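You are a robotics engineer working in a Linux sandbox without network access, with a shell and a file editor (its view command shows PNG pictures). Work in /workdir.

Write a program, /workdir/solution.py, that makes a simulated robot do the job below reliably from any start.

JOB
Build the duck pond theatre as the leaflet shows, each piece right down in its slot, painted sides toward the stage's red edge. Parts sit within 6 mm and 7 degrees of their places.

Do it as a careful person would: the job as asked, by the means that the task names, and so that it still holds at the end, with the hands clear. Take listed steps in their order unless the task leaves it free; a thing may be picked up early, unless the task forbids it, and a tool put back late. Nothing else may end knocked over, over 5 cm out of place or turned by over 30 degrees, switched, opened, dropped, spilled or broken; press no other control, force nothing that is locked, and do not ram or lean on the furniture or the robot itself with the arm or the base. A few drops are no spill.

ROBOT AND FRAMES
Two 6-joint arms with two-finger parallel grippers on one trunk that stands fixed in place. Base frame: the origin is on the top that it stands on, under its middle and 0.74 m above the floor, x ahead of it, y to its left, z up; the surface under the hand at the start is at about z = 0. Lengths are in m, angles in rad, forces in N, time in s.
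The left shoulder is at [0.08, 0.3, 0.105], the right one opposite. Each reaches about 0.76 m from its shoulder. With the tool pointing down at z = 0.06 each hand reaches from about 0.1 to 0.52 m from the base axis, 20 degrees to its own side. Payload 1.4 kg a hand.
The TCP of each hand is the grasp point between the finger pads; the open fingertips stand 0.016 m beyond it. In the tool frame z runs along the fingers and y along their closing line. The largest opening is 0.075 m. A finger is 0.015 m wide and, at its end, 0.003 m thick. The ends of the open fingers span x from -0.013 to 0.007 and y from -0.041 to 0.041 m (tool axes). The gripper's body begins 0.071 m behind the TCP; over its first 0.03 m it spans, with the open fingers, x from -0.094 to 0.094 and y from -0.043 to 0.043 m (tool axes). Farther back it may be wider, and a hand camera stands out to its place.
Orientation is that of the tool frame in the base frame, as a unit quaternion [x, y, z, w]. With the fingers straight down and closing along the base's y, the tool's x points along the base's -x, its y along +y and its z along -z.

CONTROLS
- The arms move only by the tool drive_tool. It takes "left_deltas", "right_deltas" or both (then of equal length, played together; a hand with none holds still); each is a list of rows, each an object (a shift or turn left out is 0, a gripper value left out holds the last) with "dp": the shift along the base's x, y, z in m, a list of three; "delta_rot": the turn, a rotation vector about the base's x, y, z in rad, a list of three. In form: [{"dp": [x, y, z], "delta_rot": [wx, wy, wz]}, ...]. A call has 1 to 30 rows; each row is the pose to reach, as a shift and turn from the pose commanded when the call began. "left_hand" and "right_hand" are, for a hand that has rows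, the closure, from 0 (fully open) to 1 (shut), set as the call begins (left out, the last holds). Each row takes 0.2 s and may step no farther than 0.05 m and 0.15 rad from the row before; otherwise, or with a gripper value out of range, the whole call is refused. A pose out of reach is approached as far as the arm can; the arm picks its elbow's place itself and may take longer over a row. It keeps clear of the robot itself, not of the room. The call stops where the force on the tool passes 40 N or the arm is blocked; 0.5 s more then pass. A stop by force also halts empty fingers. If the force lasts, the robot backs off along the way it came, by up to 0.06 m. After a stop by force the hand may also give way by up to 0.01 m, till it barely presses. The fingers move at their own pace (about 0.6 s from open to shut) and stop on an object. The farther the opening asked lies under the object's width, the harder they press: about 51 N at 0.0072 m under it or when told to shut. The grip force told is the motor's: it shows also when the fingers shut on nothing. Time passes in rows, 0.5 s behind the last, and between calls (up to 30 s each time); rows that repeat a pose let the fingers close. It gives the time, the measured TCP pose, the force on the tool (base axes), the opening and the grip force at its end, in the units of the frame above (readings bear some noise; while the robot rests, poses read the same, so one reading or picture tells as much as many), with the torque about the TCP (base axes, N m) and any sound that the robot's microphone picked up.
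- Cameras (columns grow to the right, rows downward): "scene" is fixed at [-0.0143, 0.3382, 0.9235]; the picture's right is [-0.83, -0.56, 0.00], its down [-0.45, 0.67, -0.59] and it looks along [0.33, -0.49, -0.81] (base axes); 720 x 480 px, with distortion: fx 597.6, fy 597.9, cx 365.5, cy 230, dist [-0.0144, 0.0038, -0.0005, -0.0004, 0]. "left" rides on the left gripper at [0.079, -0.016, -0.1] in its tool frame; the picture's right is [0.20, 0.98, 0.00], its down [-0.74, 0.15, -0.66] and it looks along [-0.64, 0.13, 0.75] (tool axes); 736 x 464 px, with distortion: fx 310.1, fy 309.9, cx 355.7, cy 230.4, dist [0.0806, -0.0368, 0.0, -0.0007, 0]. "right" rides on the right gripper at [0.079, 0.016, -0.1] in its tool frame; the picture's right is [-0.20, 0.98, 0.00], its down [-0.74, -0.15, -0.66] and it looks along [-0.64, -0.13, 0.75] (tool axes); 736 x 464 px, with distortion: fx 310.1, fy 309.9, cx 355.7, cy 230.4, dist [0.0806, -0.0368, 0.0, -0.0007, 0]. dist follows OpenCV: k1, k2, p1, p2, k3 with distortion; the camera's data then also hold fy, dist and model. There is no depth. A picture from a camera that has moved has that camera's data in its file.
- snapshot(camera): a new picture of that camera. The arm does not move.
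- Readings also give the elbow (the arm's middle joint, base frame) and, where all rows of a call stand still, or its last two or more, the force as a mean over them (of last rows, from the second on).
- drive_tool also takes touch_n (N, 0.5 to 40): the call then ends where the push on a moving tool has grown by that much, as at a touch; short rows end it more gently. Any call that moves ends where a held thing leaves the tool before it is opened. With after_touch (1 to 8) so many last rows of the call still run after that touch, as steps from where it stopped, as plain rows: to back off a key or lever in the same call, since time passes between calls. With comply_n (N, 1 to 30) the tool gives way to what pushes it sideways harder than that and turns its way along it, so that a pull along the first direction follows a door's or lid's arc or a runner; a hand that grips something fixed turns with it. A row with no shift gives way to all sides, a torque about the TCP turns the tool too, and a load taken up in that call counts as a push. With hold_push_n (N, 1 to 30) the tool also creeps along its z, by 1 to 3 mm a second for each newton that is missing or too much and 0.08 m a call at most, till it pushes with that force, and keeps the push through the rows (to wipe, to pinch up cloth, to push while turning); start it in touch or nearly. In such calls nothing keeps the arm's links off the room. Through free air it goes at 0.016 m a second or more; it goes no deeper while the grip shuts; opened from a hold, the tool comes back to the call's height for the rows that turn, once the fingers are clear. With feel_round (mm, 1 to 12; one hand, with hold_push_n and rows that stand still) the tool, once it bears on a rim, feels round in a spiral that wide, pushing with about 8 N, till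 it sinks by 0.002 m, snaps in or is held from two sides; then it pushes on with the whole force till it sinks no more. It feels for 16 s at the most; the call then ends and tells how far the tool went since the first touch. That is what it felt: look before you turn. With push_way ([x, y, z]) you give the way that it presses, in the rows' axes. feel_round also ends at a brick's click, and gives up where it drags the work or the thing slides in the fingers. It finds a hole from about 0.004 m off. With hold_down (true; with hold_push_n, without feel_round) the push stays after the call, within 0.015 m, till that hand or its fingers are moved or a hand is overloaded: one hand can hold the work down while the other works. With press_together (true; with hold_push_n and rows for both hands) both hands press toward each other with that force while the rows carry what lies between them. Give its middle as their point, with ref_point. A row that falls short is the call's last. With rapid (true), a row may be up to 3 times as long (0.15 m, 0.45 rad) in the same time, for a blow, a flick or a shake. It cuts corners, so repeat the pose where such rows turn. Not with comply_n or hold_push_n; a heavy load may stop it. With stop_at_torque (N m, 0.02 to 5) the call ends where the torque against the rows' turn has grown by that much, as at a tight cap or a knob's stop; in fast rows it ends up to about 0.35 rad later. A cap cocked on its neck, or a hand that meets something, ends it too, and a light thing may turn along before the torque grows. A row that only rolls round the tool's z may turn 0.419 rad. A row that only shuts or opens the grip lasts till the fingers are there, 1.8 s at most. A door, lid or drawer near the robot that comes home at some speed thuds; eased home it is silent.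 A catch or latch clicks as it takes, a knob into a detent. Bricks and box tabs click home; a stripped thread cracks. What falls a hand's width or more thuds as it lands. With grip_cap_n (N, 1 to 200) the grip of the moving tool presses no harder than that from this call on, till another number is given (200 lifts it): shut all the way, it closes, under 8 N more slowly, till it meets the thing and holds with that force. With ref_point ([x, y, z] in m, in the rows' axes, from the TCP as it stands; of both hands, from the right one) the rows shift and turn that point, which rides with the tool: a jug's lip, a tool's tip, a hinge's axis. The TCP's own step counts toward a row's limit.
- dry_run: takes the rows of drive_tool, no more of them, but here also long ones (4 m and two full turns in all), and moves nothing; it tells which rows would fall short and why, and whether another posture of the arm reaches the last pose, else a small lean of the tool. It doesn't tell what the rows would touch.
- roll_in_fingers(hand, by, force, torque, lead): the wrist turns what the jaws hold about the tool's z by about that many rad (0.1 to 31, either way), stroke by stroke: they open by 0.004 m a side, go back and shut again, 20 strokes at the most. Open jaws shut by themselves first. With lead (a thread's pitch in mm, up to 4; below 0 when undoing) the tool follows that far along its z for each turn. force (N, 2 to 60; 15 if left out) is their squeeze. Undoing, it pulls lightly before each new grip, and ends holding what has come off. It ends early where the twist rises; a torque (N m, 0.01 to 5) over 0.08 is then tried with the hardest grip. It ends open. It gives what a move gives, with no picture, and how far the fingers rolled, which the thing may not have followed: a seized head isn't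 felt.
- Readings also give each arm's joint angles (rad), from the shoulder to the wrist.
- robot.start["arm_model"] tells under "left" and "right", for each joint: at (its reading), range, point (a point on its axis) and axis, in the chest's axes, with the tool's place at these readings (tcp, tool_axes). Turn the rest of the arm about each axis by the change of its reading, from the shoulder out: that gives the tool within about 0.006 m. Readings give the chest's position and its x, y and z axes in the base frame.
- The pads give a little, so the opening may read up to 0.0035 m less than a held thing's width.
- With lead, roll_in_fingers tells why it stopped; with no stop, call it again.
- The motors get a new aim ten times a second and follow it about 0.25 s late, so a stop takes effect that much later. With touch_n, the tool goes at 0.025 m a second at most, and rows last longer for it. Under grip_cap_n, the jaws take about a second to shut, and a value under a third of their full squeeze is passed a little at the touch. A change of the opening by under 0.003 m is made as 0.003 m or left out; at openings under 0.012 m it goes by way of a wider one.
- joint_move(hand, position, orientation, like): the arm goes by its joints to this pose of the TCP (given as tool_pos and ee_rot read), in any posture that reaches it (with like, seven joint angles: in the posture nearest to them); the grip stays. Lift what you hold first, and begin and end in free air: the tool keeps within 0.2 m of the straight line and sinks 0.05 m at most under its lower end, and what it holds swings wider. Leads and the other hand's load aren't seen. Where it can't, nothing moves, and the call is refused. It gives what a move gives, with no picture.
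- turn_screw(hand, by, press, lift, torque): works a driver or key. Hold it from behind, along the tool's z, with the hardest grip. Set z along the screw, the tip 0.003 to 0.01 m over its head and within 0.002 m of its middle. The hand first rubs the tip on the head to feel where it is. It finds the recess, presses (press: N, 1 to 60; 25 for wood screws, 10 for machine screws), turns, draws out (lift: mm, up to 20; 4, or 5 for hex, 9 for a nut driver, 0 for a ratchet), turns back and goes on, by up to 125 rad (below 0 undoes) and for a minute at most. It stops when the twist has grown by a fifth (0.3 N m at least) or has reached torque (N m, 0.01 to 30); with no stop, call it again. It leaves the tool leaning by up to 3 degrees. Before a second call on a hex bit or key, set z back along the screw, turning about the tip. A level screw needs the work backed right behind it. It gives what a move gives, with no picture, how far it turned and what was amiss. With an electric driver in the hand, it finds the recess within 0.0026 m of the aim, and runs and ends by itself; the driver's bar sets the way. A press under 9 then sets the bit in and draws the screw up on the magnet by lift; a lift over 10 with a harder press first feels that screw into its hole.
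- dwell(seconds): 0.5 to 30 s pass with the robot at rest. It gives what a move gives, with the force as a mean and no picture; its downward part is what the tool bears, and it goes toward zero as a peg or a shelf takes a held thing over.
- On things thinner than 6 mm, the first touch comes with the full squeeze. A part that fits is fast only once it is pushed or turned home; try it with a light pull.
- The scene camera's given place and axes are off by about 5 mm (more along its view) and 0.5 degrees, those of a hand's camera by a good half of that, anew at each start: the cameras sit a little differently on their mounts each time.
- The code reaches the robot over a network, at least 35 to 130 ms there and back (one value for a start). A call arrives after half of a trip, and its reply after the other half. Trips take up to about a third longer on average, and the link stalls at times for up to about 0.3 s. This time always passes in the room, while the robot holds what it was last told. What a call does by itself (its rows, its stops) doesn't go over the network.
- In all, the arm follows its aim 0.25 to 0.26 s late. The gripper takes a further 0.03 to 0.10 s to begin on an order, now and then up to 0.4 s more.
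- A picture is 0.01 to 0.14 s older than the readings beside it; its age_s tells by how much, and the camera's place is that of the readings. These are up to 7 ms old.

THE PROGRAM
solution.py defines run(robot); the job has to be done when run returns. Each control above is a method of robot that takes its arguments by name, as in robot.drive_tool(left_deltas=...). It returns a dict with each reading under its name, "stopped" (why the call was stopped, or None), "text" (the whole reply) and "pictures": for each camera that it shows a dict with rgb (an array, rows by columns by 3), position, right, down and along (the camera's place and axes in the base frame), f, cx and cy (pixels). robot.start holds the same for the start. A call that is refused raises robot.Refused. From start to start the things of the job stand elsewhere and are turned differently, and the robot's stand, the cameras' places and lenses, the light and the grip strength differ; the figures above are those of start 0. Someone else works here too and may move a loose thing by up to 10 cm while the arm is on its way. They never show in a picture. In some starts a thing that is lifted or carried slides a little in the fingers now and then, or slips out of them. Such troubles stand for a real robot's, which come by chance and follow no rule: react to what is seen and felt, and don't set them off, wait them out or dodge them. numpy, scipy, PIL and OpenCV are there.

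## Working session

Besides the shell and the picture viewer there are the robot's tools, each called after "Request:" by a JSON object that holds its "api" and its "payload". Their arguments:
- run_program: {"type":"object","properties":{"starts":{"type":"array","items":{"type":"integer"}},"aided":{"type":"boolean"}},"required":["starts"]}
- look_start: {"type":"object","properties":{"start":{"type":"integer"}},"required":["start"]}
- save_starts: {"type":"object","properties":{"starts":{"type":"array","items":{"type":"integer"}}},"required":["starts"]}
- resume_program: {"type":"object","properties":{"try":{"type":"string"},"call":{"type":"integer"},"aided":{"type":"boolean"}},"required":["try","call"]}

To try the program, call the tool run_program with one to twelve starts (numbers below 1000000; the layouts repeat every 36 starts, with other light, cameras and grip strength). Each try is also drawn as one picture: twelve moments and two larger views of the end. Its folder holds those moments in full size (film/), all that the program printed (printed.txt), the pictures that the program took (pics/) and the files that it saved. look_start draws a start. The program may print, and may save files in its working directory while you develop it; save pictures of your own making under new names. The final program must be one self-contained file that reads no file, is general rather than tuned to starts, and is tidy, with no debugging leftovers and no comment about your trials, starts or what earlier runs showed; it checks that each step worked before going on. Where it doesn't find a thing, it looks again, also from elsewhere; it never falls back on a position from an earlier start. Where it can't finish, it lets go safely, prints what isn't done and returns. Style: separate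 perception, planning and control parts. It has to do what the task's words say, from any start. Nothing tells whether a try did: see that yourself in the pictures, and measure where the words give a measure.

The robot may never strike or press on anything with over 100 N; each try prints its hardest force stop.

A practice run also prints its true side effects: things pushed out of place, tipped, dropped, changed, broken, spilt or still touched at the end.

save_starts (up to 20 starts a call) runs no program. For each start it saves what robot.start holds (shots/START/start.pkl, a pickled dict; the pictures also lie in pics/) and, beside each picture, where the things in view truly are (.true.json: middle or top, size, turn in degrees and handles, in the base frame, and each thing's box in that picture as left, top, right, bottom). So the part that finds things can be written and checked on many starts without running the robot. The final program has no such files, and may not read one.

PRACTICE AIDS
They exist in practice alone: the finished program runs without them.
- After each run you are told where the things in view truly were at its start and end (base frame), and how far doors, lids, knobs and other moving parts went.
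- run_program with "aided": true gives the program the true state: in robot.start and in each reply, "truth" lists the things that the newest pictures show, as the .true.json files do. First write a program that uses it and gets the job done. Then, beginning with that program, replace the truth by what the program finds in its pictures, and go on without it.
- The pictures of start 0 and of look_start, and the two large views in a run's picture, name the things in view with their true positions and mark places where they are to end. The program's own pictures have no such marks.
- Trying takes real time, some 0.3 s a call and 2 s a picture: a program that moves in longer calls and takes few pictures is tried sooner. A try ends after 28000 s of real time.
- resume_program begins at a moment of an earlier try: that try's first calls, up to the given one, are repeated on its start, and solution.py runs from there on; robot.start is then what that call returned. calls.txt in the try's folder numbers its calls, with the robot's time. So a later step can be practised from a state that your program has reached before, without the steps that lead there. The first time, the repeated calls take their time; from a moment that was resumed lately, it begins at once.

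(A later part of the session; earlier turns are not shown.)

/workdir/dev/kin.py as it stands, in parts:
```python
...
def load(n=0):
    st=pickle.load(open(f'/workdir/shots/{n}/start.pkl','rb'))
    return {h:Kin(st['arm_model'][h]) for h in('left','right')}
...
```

Request:
{"api": "run_program", "payload": {"starts": [0], "aided": true}}

```text
start 0: the program ran to its end; ended at 18 s after 22 calls; force stops 0; side effects: none; picture: runs/004_start0/film.png
truly, at the start (base frame, m): sky flat middle [0.459, 0.107, 0.088], turned -90.0 degrees; hill flat middle [0.459, -0.427, 0.056], turned -90.0 degrees; apple tree middle [0.389, 0.162, 0.073], turned -90.0 degrees; cherry tree middle [0.389, 0.052, 0.073], turned -90.0 degrees; long wave strip middle [0.389, -0.427, 0.032], turned -90.0 degrees; mother duck middle [0.319, 0.161, 0.046], turned -90.0 degrees; duckling middle [0.319, 0.046, 0.034], turned -90.0 degrees; duckling middle [0.319, -0.364, 0.034], turned -90.0 degrees; short wave strip middle [0.254, 0.107, 0.026], turned -90.0 degrees; reed clump middle [0.319, -0.435, 0.046], turned -90.0 degrees; reed clump middle [0.319, -0.5, 0.046], turned -90.0 degrees; card sun middle [0.196, 0.107, 0.059], turned -90.0 degrees; curtain pillar middle [0.254, -0.382, 0.087], turned -90.0 degrees; curtain pillar middle [0.254, -0.472, 0.087], turned -90.0 degrees; star arch middle [0.439, -0.16, 0.029], turned -90.0 degrees
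truly, at the end (base frame, m): sky flat middle [0.459, 0.107, 0.088], turned -90.0 degrees; hill flat middle [0.459, -0.427, 0.056], turned -90.0 degrees; apple tree middle [0.389, 0.162, 0.073], turned -90.0 degrees; cherry tree middle [0.389, 0.052, 0.073], turned -90.0 degrees; long wave strip middle [0.389, -0.427, 0.032], turned -90.0 degrees; mother duck middle [0.319, 0.161, 0.046], turned -90.0 degrees; duckling middle [0.319, 0.046, 0.034], turned -90.0 degrees; duckling middle [0.319, -0.364, 0.034], turned -90.0 degrees; short wave strip middle [0.254, 0.107, 0.026], turned -90.0 degrees; reed clump middle [0.319, -0.435, 0.046], turned -90.0 degrees; reed clump middle [0.319, -0.5, 0.046], turned -90.0 degrees; card sun middle [0.196, 0.107, 0.059], turned -90.0 degrees; curtain pillar middle [0.254, -0.382, 0.087], turned -90.0 degrees; curtain pillar middle [0.254, -0.472, 0.087], turned -90.0 degrees; star arch middle [0.439, -0.16, 0.029], turned -90.0 degrees; theatre stage middle [0.277, -0.16, 0.019], turned -90.0 degrees
ft_finger_gap: 0.0749
left_gripper_force: 0.1
left_joint angles: [0.009, 0.44, 0.0, 1.33, 1.382, 1.559, 0.016]
left_elbow: [0.1919, 0.2991, 0.3438]
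right_tool_pos: [0.2306, -0.6129, 0.1883]
right_ee_rot: [0.009, 0.992, -0.006, 0.126]
right_force: [-0.1, 0.2, -0.5]
right_moment: [-0.06, 0.0, -0.05]
right_finger_gap: 0.0749
right_gripper_force: 0.1
right_joint angles: [-1.066, 0.332, 0.0, 1.161, 1.513, 1.358, -1.033]
right_elbow: [0.111, -0.3931, 0.3549]
right hand out of reach, approached as far as the arm can: row 3 (row 3: joint 4 at its end (1 is at the shoulder); short by 0.006 m and 0.017 rad)
right joints allow a turn about the tool's z of: [0.175, -0.873]
chest position: [0.0001, -0.0001, 0.1048]
chest axes: [[1.0, 0.0, 0.0], [0.0, 1.0, 0.0], [0.0, 0.0, 1.0]]
go right [0.33, -0.3, 0.3] -> [0.3266, -0.2959, 0.2997] None [] 1.9778399467468262
snap right 0.9678816795349121 ['stopped', 'text', 'taken', 'truth', 'pictures']
taken
go right [0.44, -0.25, 0.3] -> [0.4385, -0.2514, 0.3045] None [] 0.9347696304321289
snap right 1.1730740070343018 ['stopped', 'text', 'taken', 'truth', 'pictures']
go right [0.44, -0.08, 0.3] -> [0.4442, -0.0925, 0.3078] None [] 1.1920077800750732
snap right 0.8717877864837646 ['stopped', 'text', 'taken', 'truth', 'pictures']
go right [0.44, -0.08, 0.2] -> [0.4381, -0.0874, 0.183] None [] 0.7817397117614746
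snap right 0.9221291542053223 ['stopped', 'text', 'taken', 'truth', 'pictures']
go right [0.44, -0.25, 0.2] -> [0.4416, -0.2498, 0.2091] None [] 1.285644769668579
snap right 1.2104041576385498 ['stopped', 'text', 'taken', 'truth', 'pictures']
go right [0.42, -0.26, 0.12] -> [0.4262, -0.2559, 0.132] None [] 0.8529276847839355
snap right 0.8754098415374756 ['stopped', 'text', 'taken', 'truth', 'pictures']
go right [0.42, -0.14, 0.12] -> [0.4133, -0.1392, 0.113] None [] 0.9414620399475098
snap right 0.9236807823181152 ['stopped', 'text', 'taken', 'truth', 'pictures']
go right [0.28, -0.16, 0.12] -> [0.2896, -0.1637, 0.1149] None [] 0.9428420066833496
snap right 0.8538832664489746 ['stopped', 'text', 'taken', 'truth', 'pictures']
snap scene 0.7835476398468018 ['stopped', 'text', 'taken', 'truth', 'pictures']
go right [0.28, -0.16, 0.07] -> [0.2689, -0.1638, 0.0719] None [] 0.5697946548461914
snap right 0.755481481552124 ['stopped', 'text', 'taken', 'truth', 'pictures']
go right [0.28, -0.16, 0.07] -> [0.282, -0.1558, 0.0695] None [] 0.5167012214660645
snap right 0.8062801361083984 ['stopped', 'text', 'taken', 'truth', 'pictures']
```

```bash
cd /workdir/runs/004_start0; ls -la . pics film; head -c 2500 printed.txt; cat calls.txt | cut -c1-200
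```

```text
.:
total 12384
drwxr-xr-x 4 agent agent     4096 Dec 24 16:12 .
drwxr-xr-x 4 agent agent     4096 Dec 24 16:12 ..
-rw-r--r-- 1 agent agent      422 Jan  1  1970 calls.txt
drwxr-xr-x 2 agent agent     4096 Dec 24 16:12 film
-rw-r--r-- 1 agent agent  1288702 Jan  1  1970 film.png
-rw-r--r-- 1 agent agent 11359876 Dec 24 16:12 log.pkl
drwxr-xr-x 2 agent agent     4096 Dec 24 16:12 pics
-rw-r--r-- 1 agent agent     2865 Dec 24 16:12 printed.txt
-rw-r--r-- 1 agent agent     1808 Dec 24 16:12 solution.py

film:
total 3596
drwxr-xr-x 2 agent agent   4096 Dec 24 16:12 .
drwxr-xr-x 4 agent agent   4096 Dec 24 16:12 ..
-rw-r--r-- 1 agent agent 308275 Jan  1  1970 00_0s.png
-rw-r--r-- 1 agent agent 308275 Jan  1  1970 01_0s.png
-rw-r--r-- 1 agent agent 303648 Jan  1  1970 02_6s.png
-rw-r--r-- 1 agent agent 303648 Jan  1  1970 03_6s.png
-rw-r--r-- 1 agent agent 303648 Jan  1  1970 04_6s.png
-rw-r--r-- 1 agent agent 301047 Jan  1  1970 05_11s.png
-rw-r--r-- 1 agent agent 301047 Jan  1  1970 06_11s.png
-rw-r--r-- 1 agent agent 300760 Jan  1  1970 07_16s.png
-rw-r--r-- 1 agent agent 300760 Jan  1  1970 08_16s.png
-rw-r--r-- 1 agent agent 300760 Jan  1  1970 09_16s.png
-rw-r--r-- 1 agent agent 303229 Jan  1  1970 10_18s.png
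-rw-r--r-- 1 agent agent 303229 Jan  1  1970 11_18s.png

pics:
total 6368
drwxr-xr-x 2 agent agent   4096 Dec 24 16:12 .
drwxr-xr-x 4 agent agent   4096 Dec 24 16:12 ..
-rw-r--r-- 1 agent agent    275 Jan  1  1970 000_left.json
-rw-r--r-- 1 agent agent 397636 Jan  1  1970 000_left.png
-rw-r--r-- 1 agent agent    273 Jan  1  1970 000_right.json
-rw-r--r-- 1 agent agent 413529 Jan  1  1970 000_right.png
-rw-r--r-- 1 agent agent    280 Jan  1  1970 000_scene.json
-rw-r--r-- 1 agent agent 615197 Jan  1  1970 000_scene.png
-rw-r--r-- 1 agent agent    275 Jan  1  1970 003_right.json
-rw-r--r-- 1 agent agent 426714 Jan  1  1970 003_right.png
-rw-r--r-- 1 agent agent    274 Jan  1  1970 006_right.json
-rw-r--r-- 1 agent agent 419597 Jan  1  1970 006_right.png
-rw-r--r-- 1 agent agent    273 Jan  1  1970 008_right.json
-rw-r--r-- 1 agent agent 429042 Jan  1  1970 008_right.png
-rw-r--r-- 1 agent agent    276 Jan  1  1970 010_right.json
-rw-r--r-- 1 agent agent 454817 Jan  1  1970 010_right.png
-rw-r--r-- 1 agent agent    272 Jan  1  1970 013_right.json
-rw-r--r-- 1 agent agent 450126 Jan  1  1970 013_right.png
-rw-r--r-- 1 agent agent    275 Jan  1  1970 015_right.json
-rw-r--r-- 1 agent agent 458510 Jan  1  1970 015_right.png
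-rw-r--r-- 1 agent agent    275 Jan  1  1970 017_right.json
-rw-r--r-- 1 agent agent 448245 Jan  1  1970 017_right.png
-rw-r--r-- 1 agent agent    276 Jan  1  1970 019_right.json
-rw-r--r-- 1 agent agent 445843 Jan  1  1970 019_right.png
-rw-r--r-- 1 agent agent    280 Jan  1  1970 020_scene.json
-rw-r--r-- 1 agent agent 608539 Jan  1  1970 020_scene.png
-rw-r--r-- 1 agent agent    275 Jan  1  1970 022_right.json
-rw-r--r-- 1 agent agent 433908 Jan  1  1970 022_right.png
-rw-r--r-- 1 agent agent    276 Jan  1  1970 024_right.json
-rw-r--r-- 1 agent agent 429228 Jan  1  1970 024_right.png
/workdir/runs/004_start0 ['.link', 'solution.py', 'printed.txt', 'pics'] True 2
['Refused', '_answer', '_n', 'start']
go right [0.23, -0.61, 0.26] -> [0.2306, -0.6129, 0.1883] None [] 0.8103320598602295
time_s: 1.2
left_tool_pos: [0.3977, 0.2944, 0.1145]
left_ee_rot: [-0.004, 1.0, -0.006, -0.005]
left_force: [-0.2, -0.1, 0.7]
left_moment: [-0.03, -0.02, -0.01]
left_finger_gap: 0.0749
left_gripper_force: 0.1
left_joint angles: [0.009, 0.44, 0.0, 1.33, 1.382, 1.559, 0.016]
left_elbow: [0.1919, 0.2991, 0.3438]
right_tool_pos: [0.2306, -0.6129, 0.1883]
right_ee_rot: [0.009, 0.992, -0.006, 0.126]
right_force: [-0.1, 0.2, -0.5]
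right_moment: [-0.06, 0.0, -0.05]
right_finger_gap: 0.0749
right_gripper_force: 0.1
right_joint angles: [-1.066, 0.332, 0.0, 1.161, 1.513, 1.358, -1.033]
right_elbow: [0.111, -0.3931, 0.3549]
right hand out of reach, approached as far as the arm can: row 3 (row 3: joint 4 at its end (1 is at the shoulder); short by 0.006 m and 0.017 rad)
right joints allow a turn about the tool's z of: [0.175, -0.873]
chest position: [0.0001, -0.0001, 0.1048]
chest axes: [[1.0, 0.0, 0.0], [0.0, 1.0, 0.0], [0.0, 0.0, 1.0]]
go right [0.33, -0.3, 0.3] -> [0.3266, -0.2959, 0.2997] None [] 1.9778399467468262
snap right 0.9678816795349121 ['stopped', 'text', 'taken', 'truth', 'pictures']
taken
go right [0.44, -0.25, 0.3] -> [0.4385, -0.2514, 0.3045] None [] 0.9347696304321289
snap right 1.1730740070343018 ['stopped', 'text', 'taken', 'truth', 'pictures']
go right [0.44, -0.08, 0.3] -> [0.4442, -0.0925, 0.3078] None [] 1.1920077800750732
snap right 0.8717877864837646 ['stopped', 'text', 'taken', 'truth', 'pictures']
go right [0.44, -0.08, 0.2] -> [0.4381, -0.0874, 0.183] None [] 0.7817397117614746
snap right 0.9221291542053223 ['stopped', 'text', 'taken', 'truth', 'pictures']
go right [0.44, -0.25, 0.2] -> [0.4416, -0.2498, 0.2091] None [] 1.285644769668579
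snap right 1.2104041576385498 ['stopped', 'text', 'taken', 'truth', 'pictures']
go right [0.42, -0.26, 0.12] -> [0.4262, -0.2559, 0.132] None [] 0.8529276847839355
snap right 0.8754098415374756 ['stopped', 'text', 'taken', 'truth', 'pictures']
go right [0.42, -0.14, 0.12] -> [0.4133, -0.1392, 0.113] None [] 0.9414620399475098
snap right 0.9236807823181152 ['stopped', 'text', 'taken', 'truth', 'pictures']
go right [0.28, -0.16, 0.12] -> [0.2896, -0.1637, 0.1149] None [] 0.9428420066833496
snap right 0.8538832664489746 ['stopped', 'text', 'taken', 'truth', 'pictures']
snap scene 0.7835476398468018 ['stopped', '1 1.2 s drive_tool
2 4.2 s drive_tool
3 4.3 s snapshot
4 5.9 s drive_tool
5 5.9 s snapshot
6 7.7 s drive_tool
7 7.8 s snapshot
8 9.2 s drive_tool
9 9.3 s snapshot
10 11.1 s drive_tool
11 11.1 s snapshot
12 12.5 s drive_tool
13 12.6 s snapshot
14 13.9 s drive_tool
15 14.0 s snapshot
16 15.6 s drive_tool
17 15.6 s snapshot
18 15.7 s snapshot
19 16.7 s drive_tool
20 16.7 s snapshot
21 17.7 s drive_tool
22 17.8 s snapshot
```

View /workdir/runs/004_start0/film.png

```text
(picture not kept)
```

```bash
cd /workdir/runs/004_start0/pics; python3 -c "
from PIL import Image
W=Image.new('RGB',(736*2,464*3))
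for i,n in enumerate(['003','006','008','010','013','015']):
    W.paste(Image.open(n+'_right.png').rotate(180),((i%2)*736,(i//2)*464))
W.save('/workdir/pics/a.png')
"
```

```text
(no output)
```

View /workdir/pics/a.png

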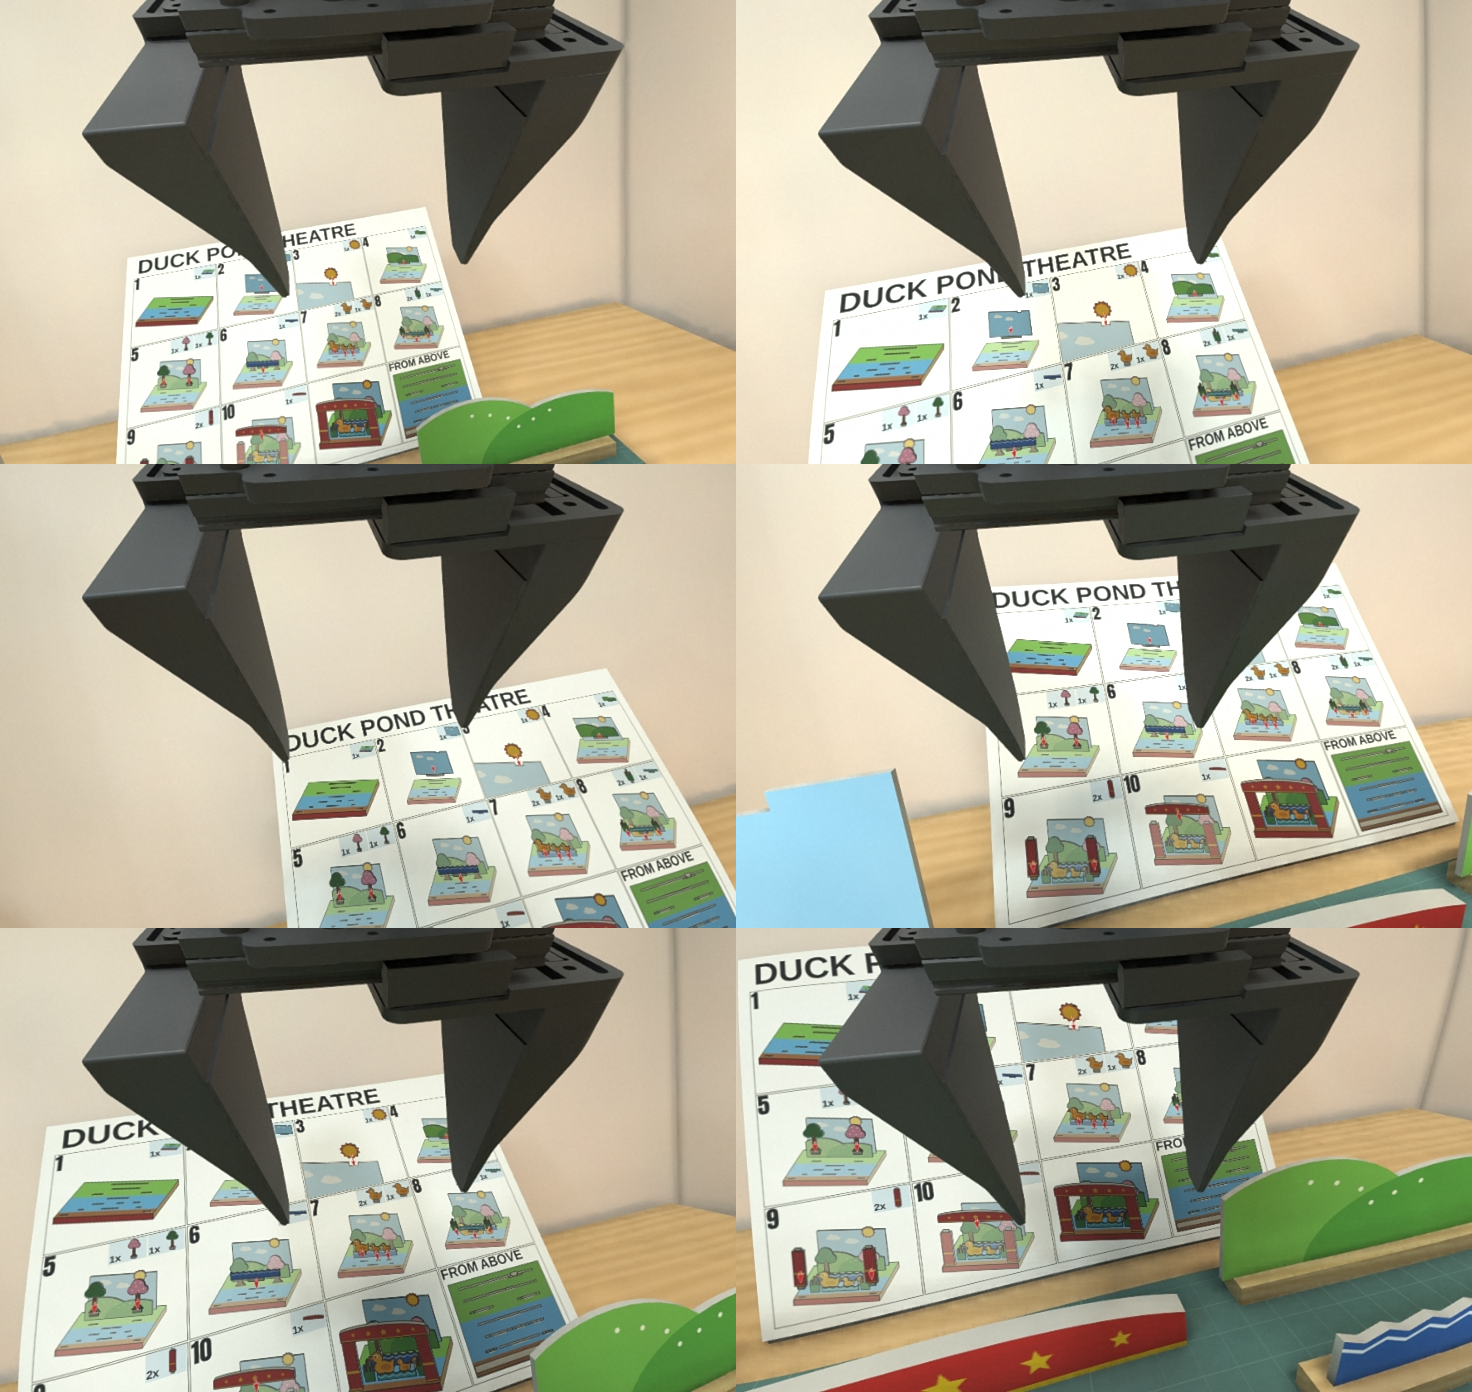

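```bash
cd /workdir/runs/004_start0/pics; python3 -c "
from PIL import Image
W=Image.new('RGB',(736*2,464*2))
for i,n in enumerate(['017','019','022','024']):
    W.paste(Image.open(n+'_right.png').rotate(180),((i%2)*736,(i//2)*464))
W.save('/workdir/pics/a.png')
Image.open('022_right.png').rotate(180).crop((200,230,736,464)).resize((536*3,234*3),Image.LANCZOS).save('/workdir/pics/b.png')
"
```

```text
(no output)
```

View /workdir/pics/a.png

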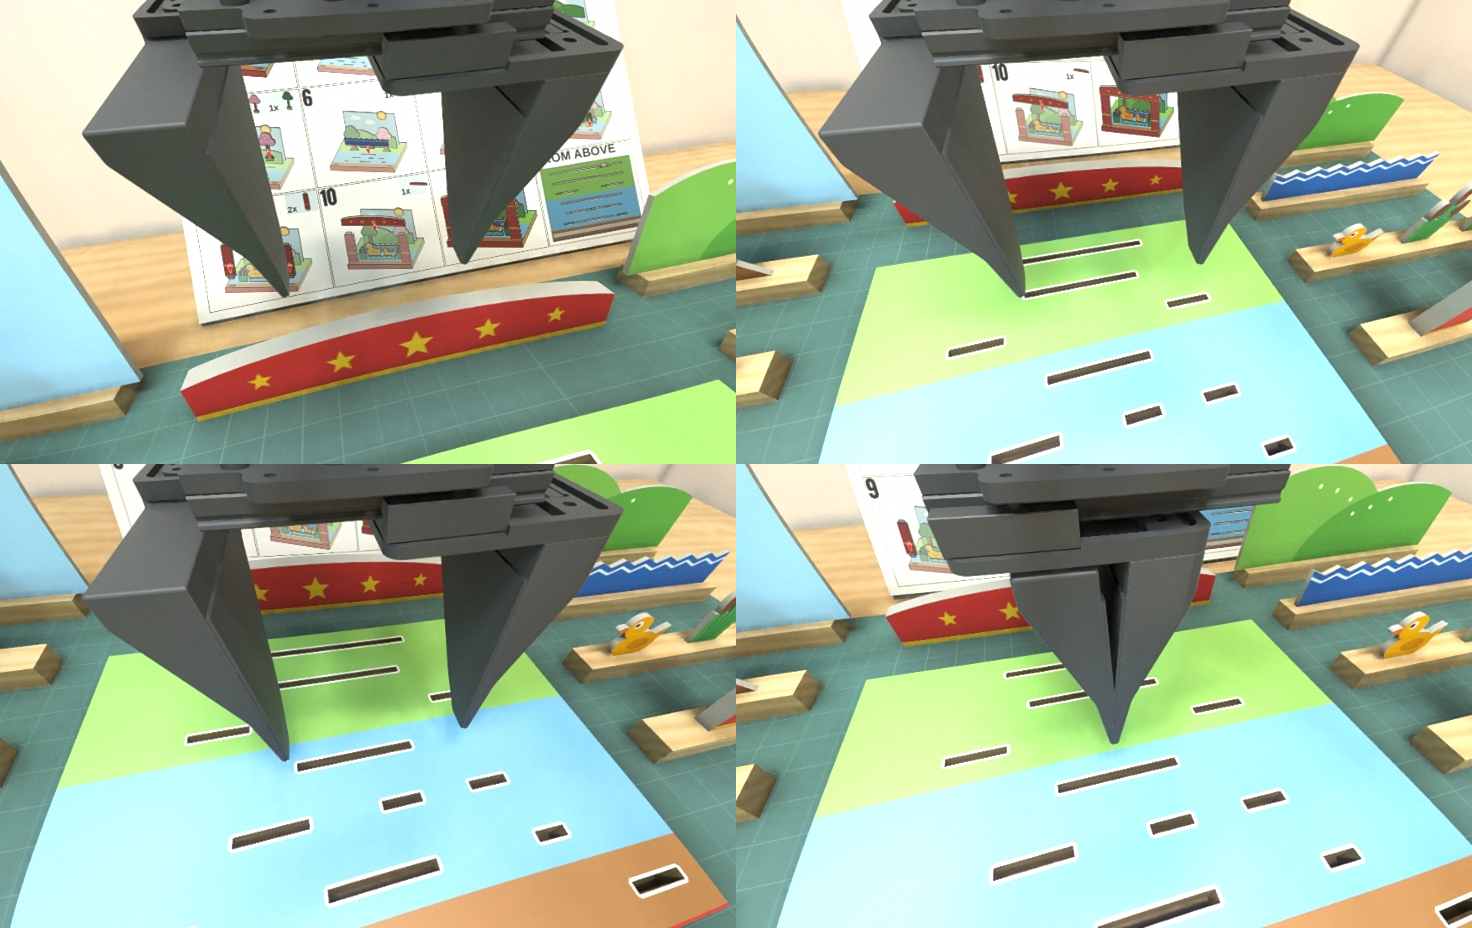

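View /workdir/pics/b.png

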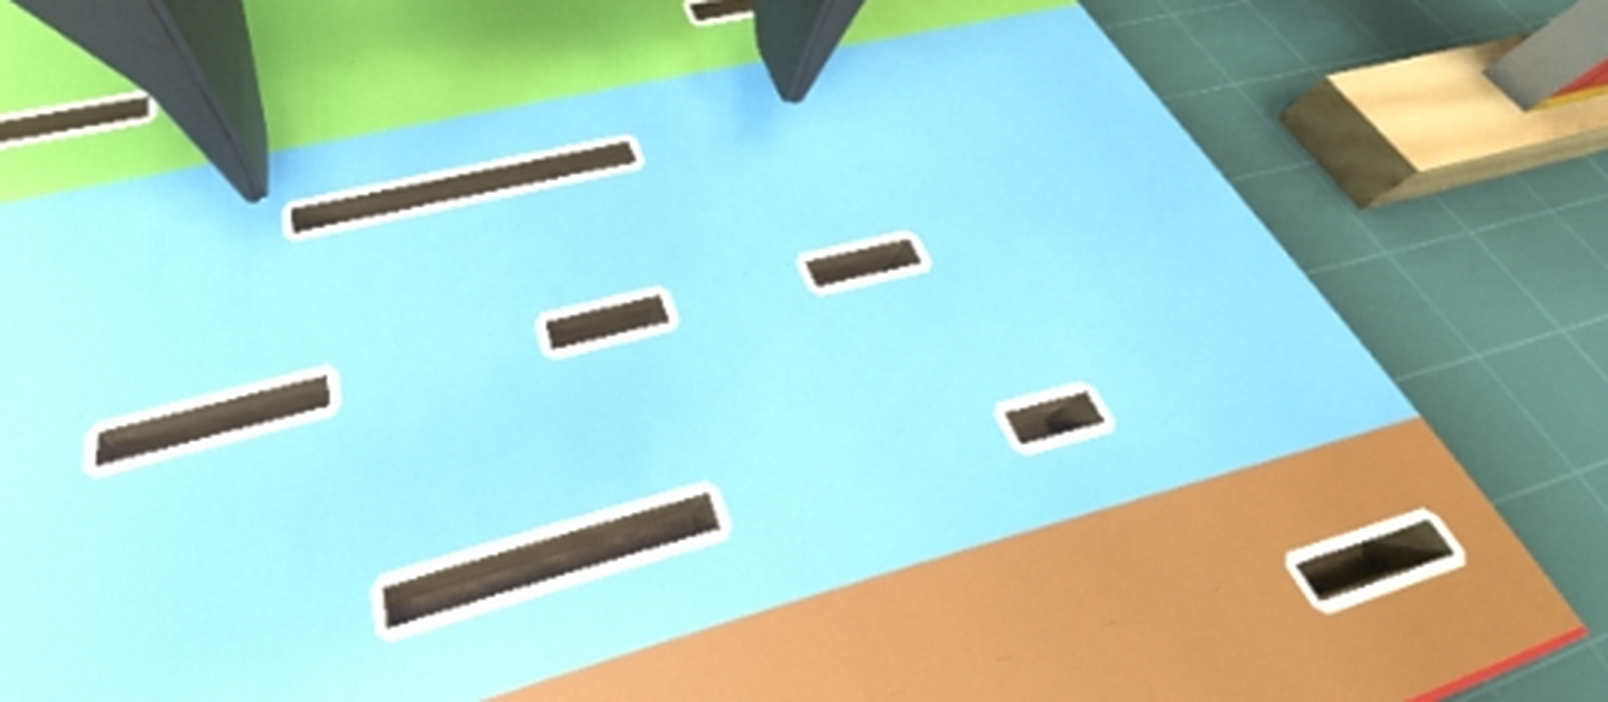

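```bash
cd /workdir/dev && cat > vis.py <<'EOF'
import numpy as np, cv2, pickle, json
from scipy.spatial.transform import Rotation as Rot
def rv(v): return Rot.from_rotvec(v).as_matrix()
class Cam:
    def __init__(s,p):
        s.rgb=p['rgb']; s.t=np.array(p['position'],float)
        s.R=Rot.from_matrix(np.c_[p['right'],p['down'],p['along']]).as_matrix()
        s.f=np.array([p['f'],p.get('fy',p['f'])]); s.c=np.array([p['cx'],p['cy']]); s.d=np.array(p.get('dist',np.zeros(5)),float)
        s.K=np.array([[s.f[0],0,s.c[0]],[0,s.f[1],s.c[1]],[0,0,1]])
    def projc(s,Q):
        x=Q[...,0]/Q[...,2]; y=Q[...,1]/Q[...,2]; r=np.minimum(x*x+y*y,2.6); k1,k2,p1,p2,k3=s.d
        g=1+r*(k1+r*(k2+r*k3))
        return np.stack([(x*g+2*p1*x*y+p2*(r+2*x*x))*s.f[0]+s.c[0],(y*g+p1*(r+2*y*y)+2*p2*x*y)*s.f[1]+s.c[1]],-1)
    def proj(s,P): return s.projc((np.asarray(P,float)-s.t)@s.R)
    def rays(s,uv):
        n=cv2.undistortPointsIter(np.asarray(uv,float).reshape(-1,1,2),s.K,s.d,None,None,(3,30,1e-9))[:,0] if hasattr(cv2,'undistortPointsIter') else cv2.undistortPoints(np.asarray(uv,float).reshape(-1,1,2),s.K,s.d)[:,0]
        return np.c_[n,np.ones(len(n))]@s.R.T
    def hit(s,uv,axis,val):
        d=s.rays(uv); return s.t+d*((val-s.t[axis])/d[:,axis])[:,None]
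    def ortho(s,o,u,v,w,h,img=None):
        j,i=np.meshgrid(np.arange(w),np.arange(h))
        P=np.array(o)+j[...,None]*np.array(u)+i[...,None]*np.array(v)
        Q=(P-s.t)@s.R; m=s.projc(Q).astype(np.float32); m[Q[...,2]<0.01]=-9
        return cv2.remap(s.rgb if img is None else img,m[...,0],m[...,1],cv2.INTER_CUBIC)
def save(n,im): cv2.imwrite('/workdir/pics/'+n+'.png',np.ascontiguousarray(np.clip(im,0,255).astype(np.uint8)[...,::-1]))
def start(n): return pickle.load(open(f'/workdir/shots/{n}/start.pkl','rb'))
def truth(n): return json.load(open(f'/workdir/shots/{n}/pics/000_scene.true.json'))['things']
def stage_xy(n):
    t=[x for x in truth(n) if x['name']=='sky flat'][0]['centre']
    return np.array([t[0]-0.182,t[1]-0.267])
EOF
cat > t1.py <<'EOF'
from vis import *
print(cv2.__version__)
ims=[]
for n in (8,10):
    c=Cam(start(n)['pictures']['scene']); o=stage_xy(n)
    ims.append(c.ortho([o[0]+0.32,o[1]+0.42,0.029],[0,-.0005,0],[-.0005,0,0],1680,940))
save('a',np.vstack(ims))
EOF
python3 t1.py
```

```text
4.12.0
```

View /workdir/pics/a.png

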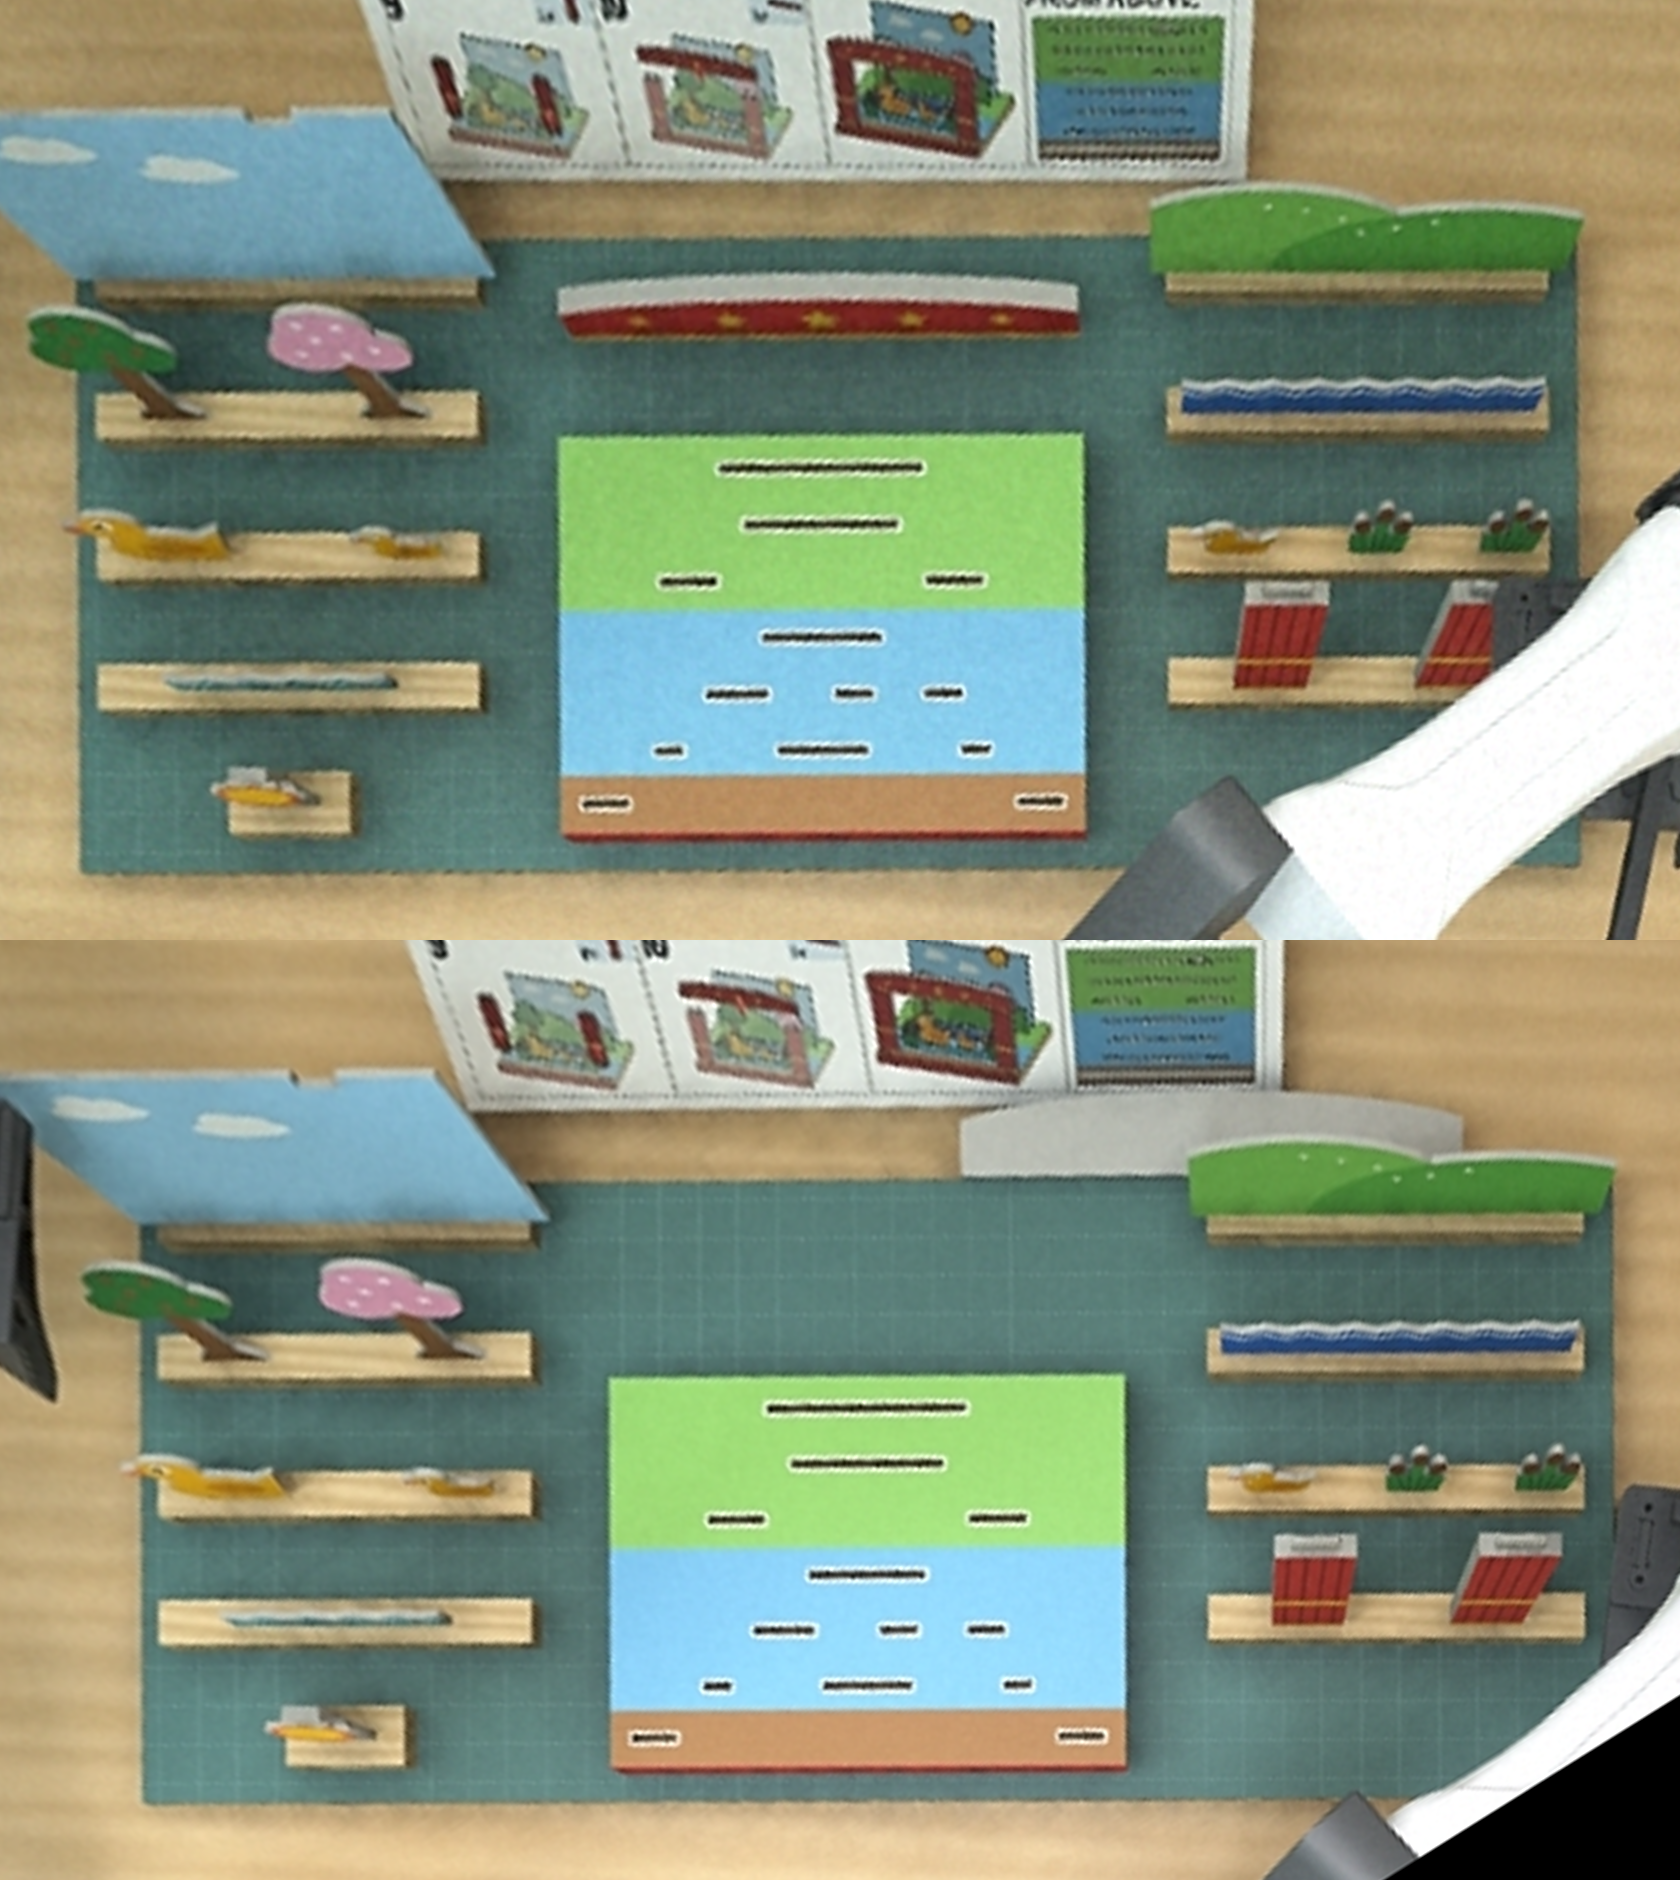

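```bash
cd /workdir/dev && cat > arm.py <<'EOF'
import numpy as np, pickle
from scipy.spatial.transform import Rotation as Rot
def rv(v): return Rot.from_rotvec(v).as_matrix()
def lg(R): return Rot.from_matrix(R).as_rotvec()
def Rx(a): c,s=np.cos(a),np.sin(a); return np.array([[1,0,0],[0,c,-s],[0,s,c]])
def Ry(a): c,s=np.cos(a),np.sin(a); return np.array([[c,0,s],[0,1,0],[-s,0,c]])
def Rz(a): c,s=np.cos(a),np.sin(a); return np.array([[c,-s,0],[s,c,0],[0,0,1]])
DOWN=np.diag([-1.,1,-1])
T0=np.array([[0,0,1.],[0,1,0],[-1,0,0]])
LO=np.array([-2.583,-1.536,0.035,-1.536,0.035,-2.059]); HI=np.array([3.019,2.059,3.054,1.536,3.107,2.059])
L1=0.264; L2=np.hypot(0.245,0.06); A2=np.arctan2(0.06,0.245); L3=0.074; TOOL=np.array([0.044,0,0.1662])
class Kin:
    def __init__(s,h):
        s.h=h; s.sg=1 if h=='right' else -1; s.base=np.array([0.06,-0.3*s.sg,0.105])
    def chain(s,q):
        R1=Rz(s.sg*q[0]); p2=s.base+R1@[0.02,0,0]
        R2=R1@Ry(q[1]); p3=p2+R2@[0,0,L1]
        R3=R2@Ry(q[2]-np.pi/2); p4=p3+R3@[0.245,0,0.06]
        R4=R3@Ry(q[3]); p5=p4+R4@[L3,0,0]
        R5=R4@Rz(-s.sg*(q[4]-np.pi/2)); R6=R5@Rx(s.sg*q[5])@T0
        P=np.array([s.base,p2,p3,p4,p5,p5]); A=np.array([[0,0,s.sg],R1[:,1],R1[:,1],R1[:,1],-s.sg*R4[:,2],s.sg*R5[:,0]])
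        return p5+R6@TOOL,R6,P,A
    def fk(s,q): return s.chain(q)[:2]
    def jac(s,q):
        p,R,P,A=s.chain(q); return np.vstack([np.cross(A,p-P).T,A.T])
    def ik(s,p,R):
        W=np.asarray(p)-R@TOOL-s.base; a=np.arctan2(W[1],W[0]); M=Rz(-a)@R@T0.T
        psi=np.arcsin(np.clip(M[1,0],-1,1)); th=np.arctan2(-M[2,0],M[0,0])
        if th<-np.pi/2: th+=2*np.pi
        N=(Ry(th)@Rz(psi)).T@M; roll=np.arctan2(N[2,1],N[1,1])
        r=np.hypot(W[0],W[1])-0.02-L3*np.cos(th); z=W[2]+L3*np.sin(th); d=np.hypot(r,z)
        if d>L1+L2-1e-4 or d<0.03: return None
        e=np.arccos((d*d-L1*L1-L2*L2)/(2*L1*L2)); q1=np.arctan2(r,z)-np.arctan2(L2*np.sin(e),L1+L2*np.cos(e)); q2=e+A2
        return np.array([s.sg*a,q1,q2,th-q1-(q2-np.pi/2),np.pi/2-s.sg*psi,s.sg*roll])
    def margin(s,q):
        if q is None: return -9
        return min((q-LO).min(),(HI-q).min(),(q[2]-A2)*0.4)
def toolR(camside,tilt):
    z=np.array([0,0,-1.]); x=np.array([0,camside,0.]); y=np.cross(z,x)
    return Rx(tilt)@np.c_[x,y,z]
def qof(r,h): return np.array(r[h+'_joint angles'])[[0,1,3,4,5,6]]
class Arm:
    def __init__(s,robot,h,log):
        s.robot=robot; s.h=h; s.k=Kin(h); s.r=robot.start; s.log=log
        s.qc=qof(s.r,h)
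    def note(s,r,kind):
        s.r=r; s.log.append(dict(kind=kind,h=s.h,qc=s.qc.copy(),r=r)); return r
    @property
    def q(s): return qof(s.r,s.h)
    @property
    def p(s): return np.array(s.r[s.h+'_tool_pos'])
    @property
    def R(s): return Rot.from_quat(s.r[s.h+'_ee_rot']).as_matrix()
    def sync(s,q):
        p,R=s.k.fk(q)
        r=s.robot.joint_move(hand=s.h,position=list(p),orientation=list(Rot.from_matrix(R).as_quat()),like=list(np.insert(q,2,0)))
        s.qc=np.array(q); return s.note(r,'jm')
    def rows(s,qs,grip=None,**kw):
        p0,R0=s.k.fk(s.qc); rows=[]
        for q in qs:
            p,R=s.k.fk(q); rows.append({'dp':list(p-p0),'delta_rot':list(lg(R@R0.T))})
        kw[s.h+'_deltas']=rows
        if grip is not None: kw[s.h+'_hand']=grip
        r=s.robot.drive_tool(**kw); s.qc=np.array(qs[-1])
        if r['stopped'] or 'out of reach' in r['text']: print('!!',r['stopped'],[l for l in r['text'].split('\n') if ':' not in l[:22] ])
        return s.note(r,'dt')
    def jgo(s,q,grip=None,step=0.035):
        q0=s.qc.copy(); n=1
        while True:
            qs=[q0+(q-q0)*i/n for i in range(n+1)]; F=[s.k.fk(x) for x in qs]
            if all(np.linalg.norm(a[0]-b[0])<step and np.linalg.norm(lg(a[1]@b[1].T))<0.14 for a,b in zip(F,F[1:])): break
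            n+=1
        qs=qs[1:]
        for i in range(0,len(qs),20): r=s.rows(qs[i:i+20],grip)
        return r
    def go(s,p,R,grip=None):
        q=s.k.ik(p,R); assert s.k.margin(q)>0,(p,q)
        return s.jgo(q,grip)
    def line(s,p,R=None,step=0.02,grip=None,**kw):
        p0,R0=s.k.fk(s.qc); R=R0 if R is None else R; w=lg(R@R0.T)
        n=int(max(1,np.ceil(np.linalg.norm(p-p0)/step),np.ceil(np.linalg.norm(w)/0.12)))
        qs=[s.k.ik(p0+(p-p0)*(i+1)/n,rv(w*(i+1)/n)@R0) for i in range(n)]
        assert min(s.k.margin(q) for q in qs)>0
        for i in range(0,len(qs),30): r=s.rows(qs[i:i+30],grip,**kw)
        return r
    def snap(s,c=None,tag=''):
        r=s.robot.snapshot(camera=c or s.h); s.log.append(dict(kind='pic',h=c or s.h,qc=s.qc.copy(),r=s.r,pic=r['pictures'][c or s.h],truth=r.get('truth'),tag=tag)); return r['pictures'][c or s.h]
if __name__=='__main__':
    import kin
    K=kin.load(0); rng=np.random.default_rng(0)
    for h in K:
        k=Kin(h)
        for i in range(4):
            q=np.array([0,0.4,1.4,0.5,1.57,0])+rng.uniform(-.9,.9,6)
            p,R=k.fk(q); p2,R2=K[h].fk(q); print(np.round(p-p2,5),np.round(lg(R@R2.T),4),np.round(k.ik(p,R)-q,6))
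EOF
python3 arm.py
cat > /workdir/solution.py <<'EOF'
import sys; sys.path.insert(0,'/workdir/dev')
from arm import *
np.set_printoptions(precision=4,suppress=True,linewidth=160)
def run(robot):
    log=[]; a=Arm(robot,'right',log)
    q=a.k.ik([0.25,-0.60,0.22],Ry(-0.6)@Rz(-0.8)@DOWN); print(q)
    r=a.sync(q); print(r['text']); print(a.q-q, a.p-a.k.fk(q)[0])
    a.go([0.3,-0.4,0.26],Ry(-0.7)@DOWN)
    a.go([0.28,-0.16,0.24],Ry(-0.7)@DOWN)
    q0=a.k.ik([0.28,-0.16,0.13],toolR(-1,0.4)); a.jgo(q0); print(q0,a.q-q0)
    sg=np.ones(6)
    for v in list(np.arange(0,0.041,0.004))+list(np.arange(0.036,-0.041,-0.004))+list(np.arange(-0.036,0.001,0.004)):
        a.rows([q0+v*sg]); print('%.3f'%v,a.q-q0,a.p-a.k.fk(q0)[0],a.r['right_force'],a.r['time_s'])
    for i in range(3):
        r=robot.dwell(seconds=1.0); a.note(r,'dw'); print(a.q-q0,a.p-a.k.fk(q0)[0],a.r['right_force'])
    pickle.dump(log,open('log.pkl','wb'))
EOF
```

```text
[ 4.0e-05 -1.0e-04 -1.7e-04] [0.     0.     0.0001] [ 0. -0.  0. -0.  0. -0.]
[-2.e-05 -1.e-05  6.e-05] [-0.      0.     -0.0001] [ 0. -0.  0. -0.  0. -0.]
[-4.0e-05 -6.0e-05 -1.3e-04] [ 0.0001 -0.      0.    ] [-0.  0. -0.  0.  0.  0.]
[ 4.e-05 -5.e-05 -2.e-04] [0.0001 0.     0.0001] [ 0. -0.  0. -0.  0.  0.]
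[1.e-05 7.e-05 1.e-05] [0. 0. 0.] [-0.  0. -0.  0.  0. -0.]
[-1.e-05  6.e-05 -1.e-05] [-0.      0.      0.0001] [ 0. -0.  0. -0.  0.  0.]
[-3.e-05  5.e-05 -2.e-05] [0. 0. 0.] [ 0. -0.  0.  0.  0.  0.]
[-1.e-05  3.e-05  4.e-05] [0.     0.     0.0001] [ 0. -0.  0. -0.  0.  0.]
```

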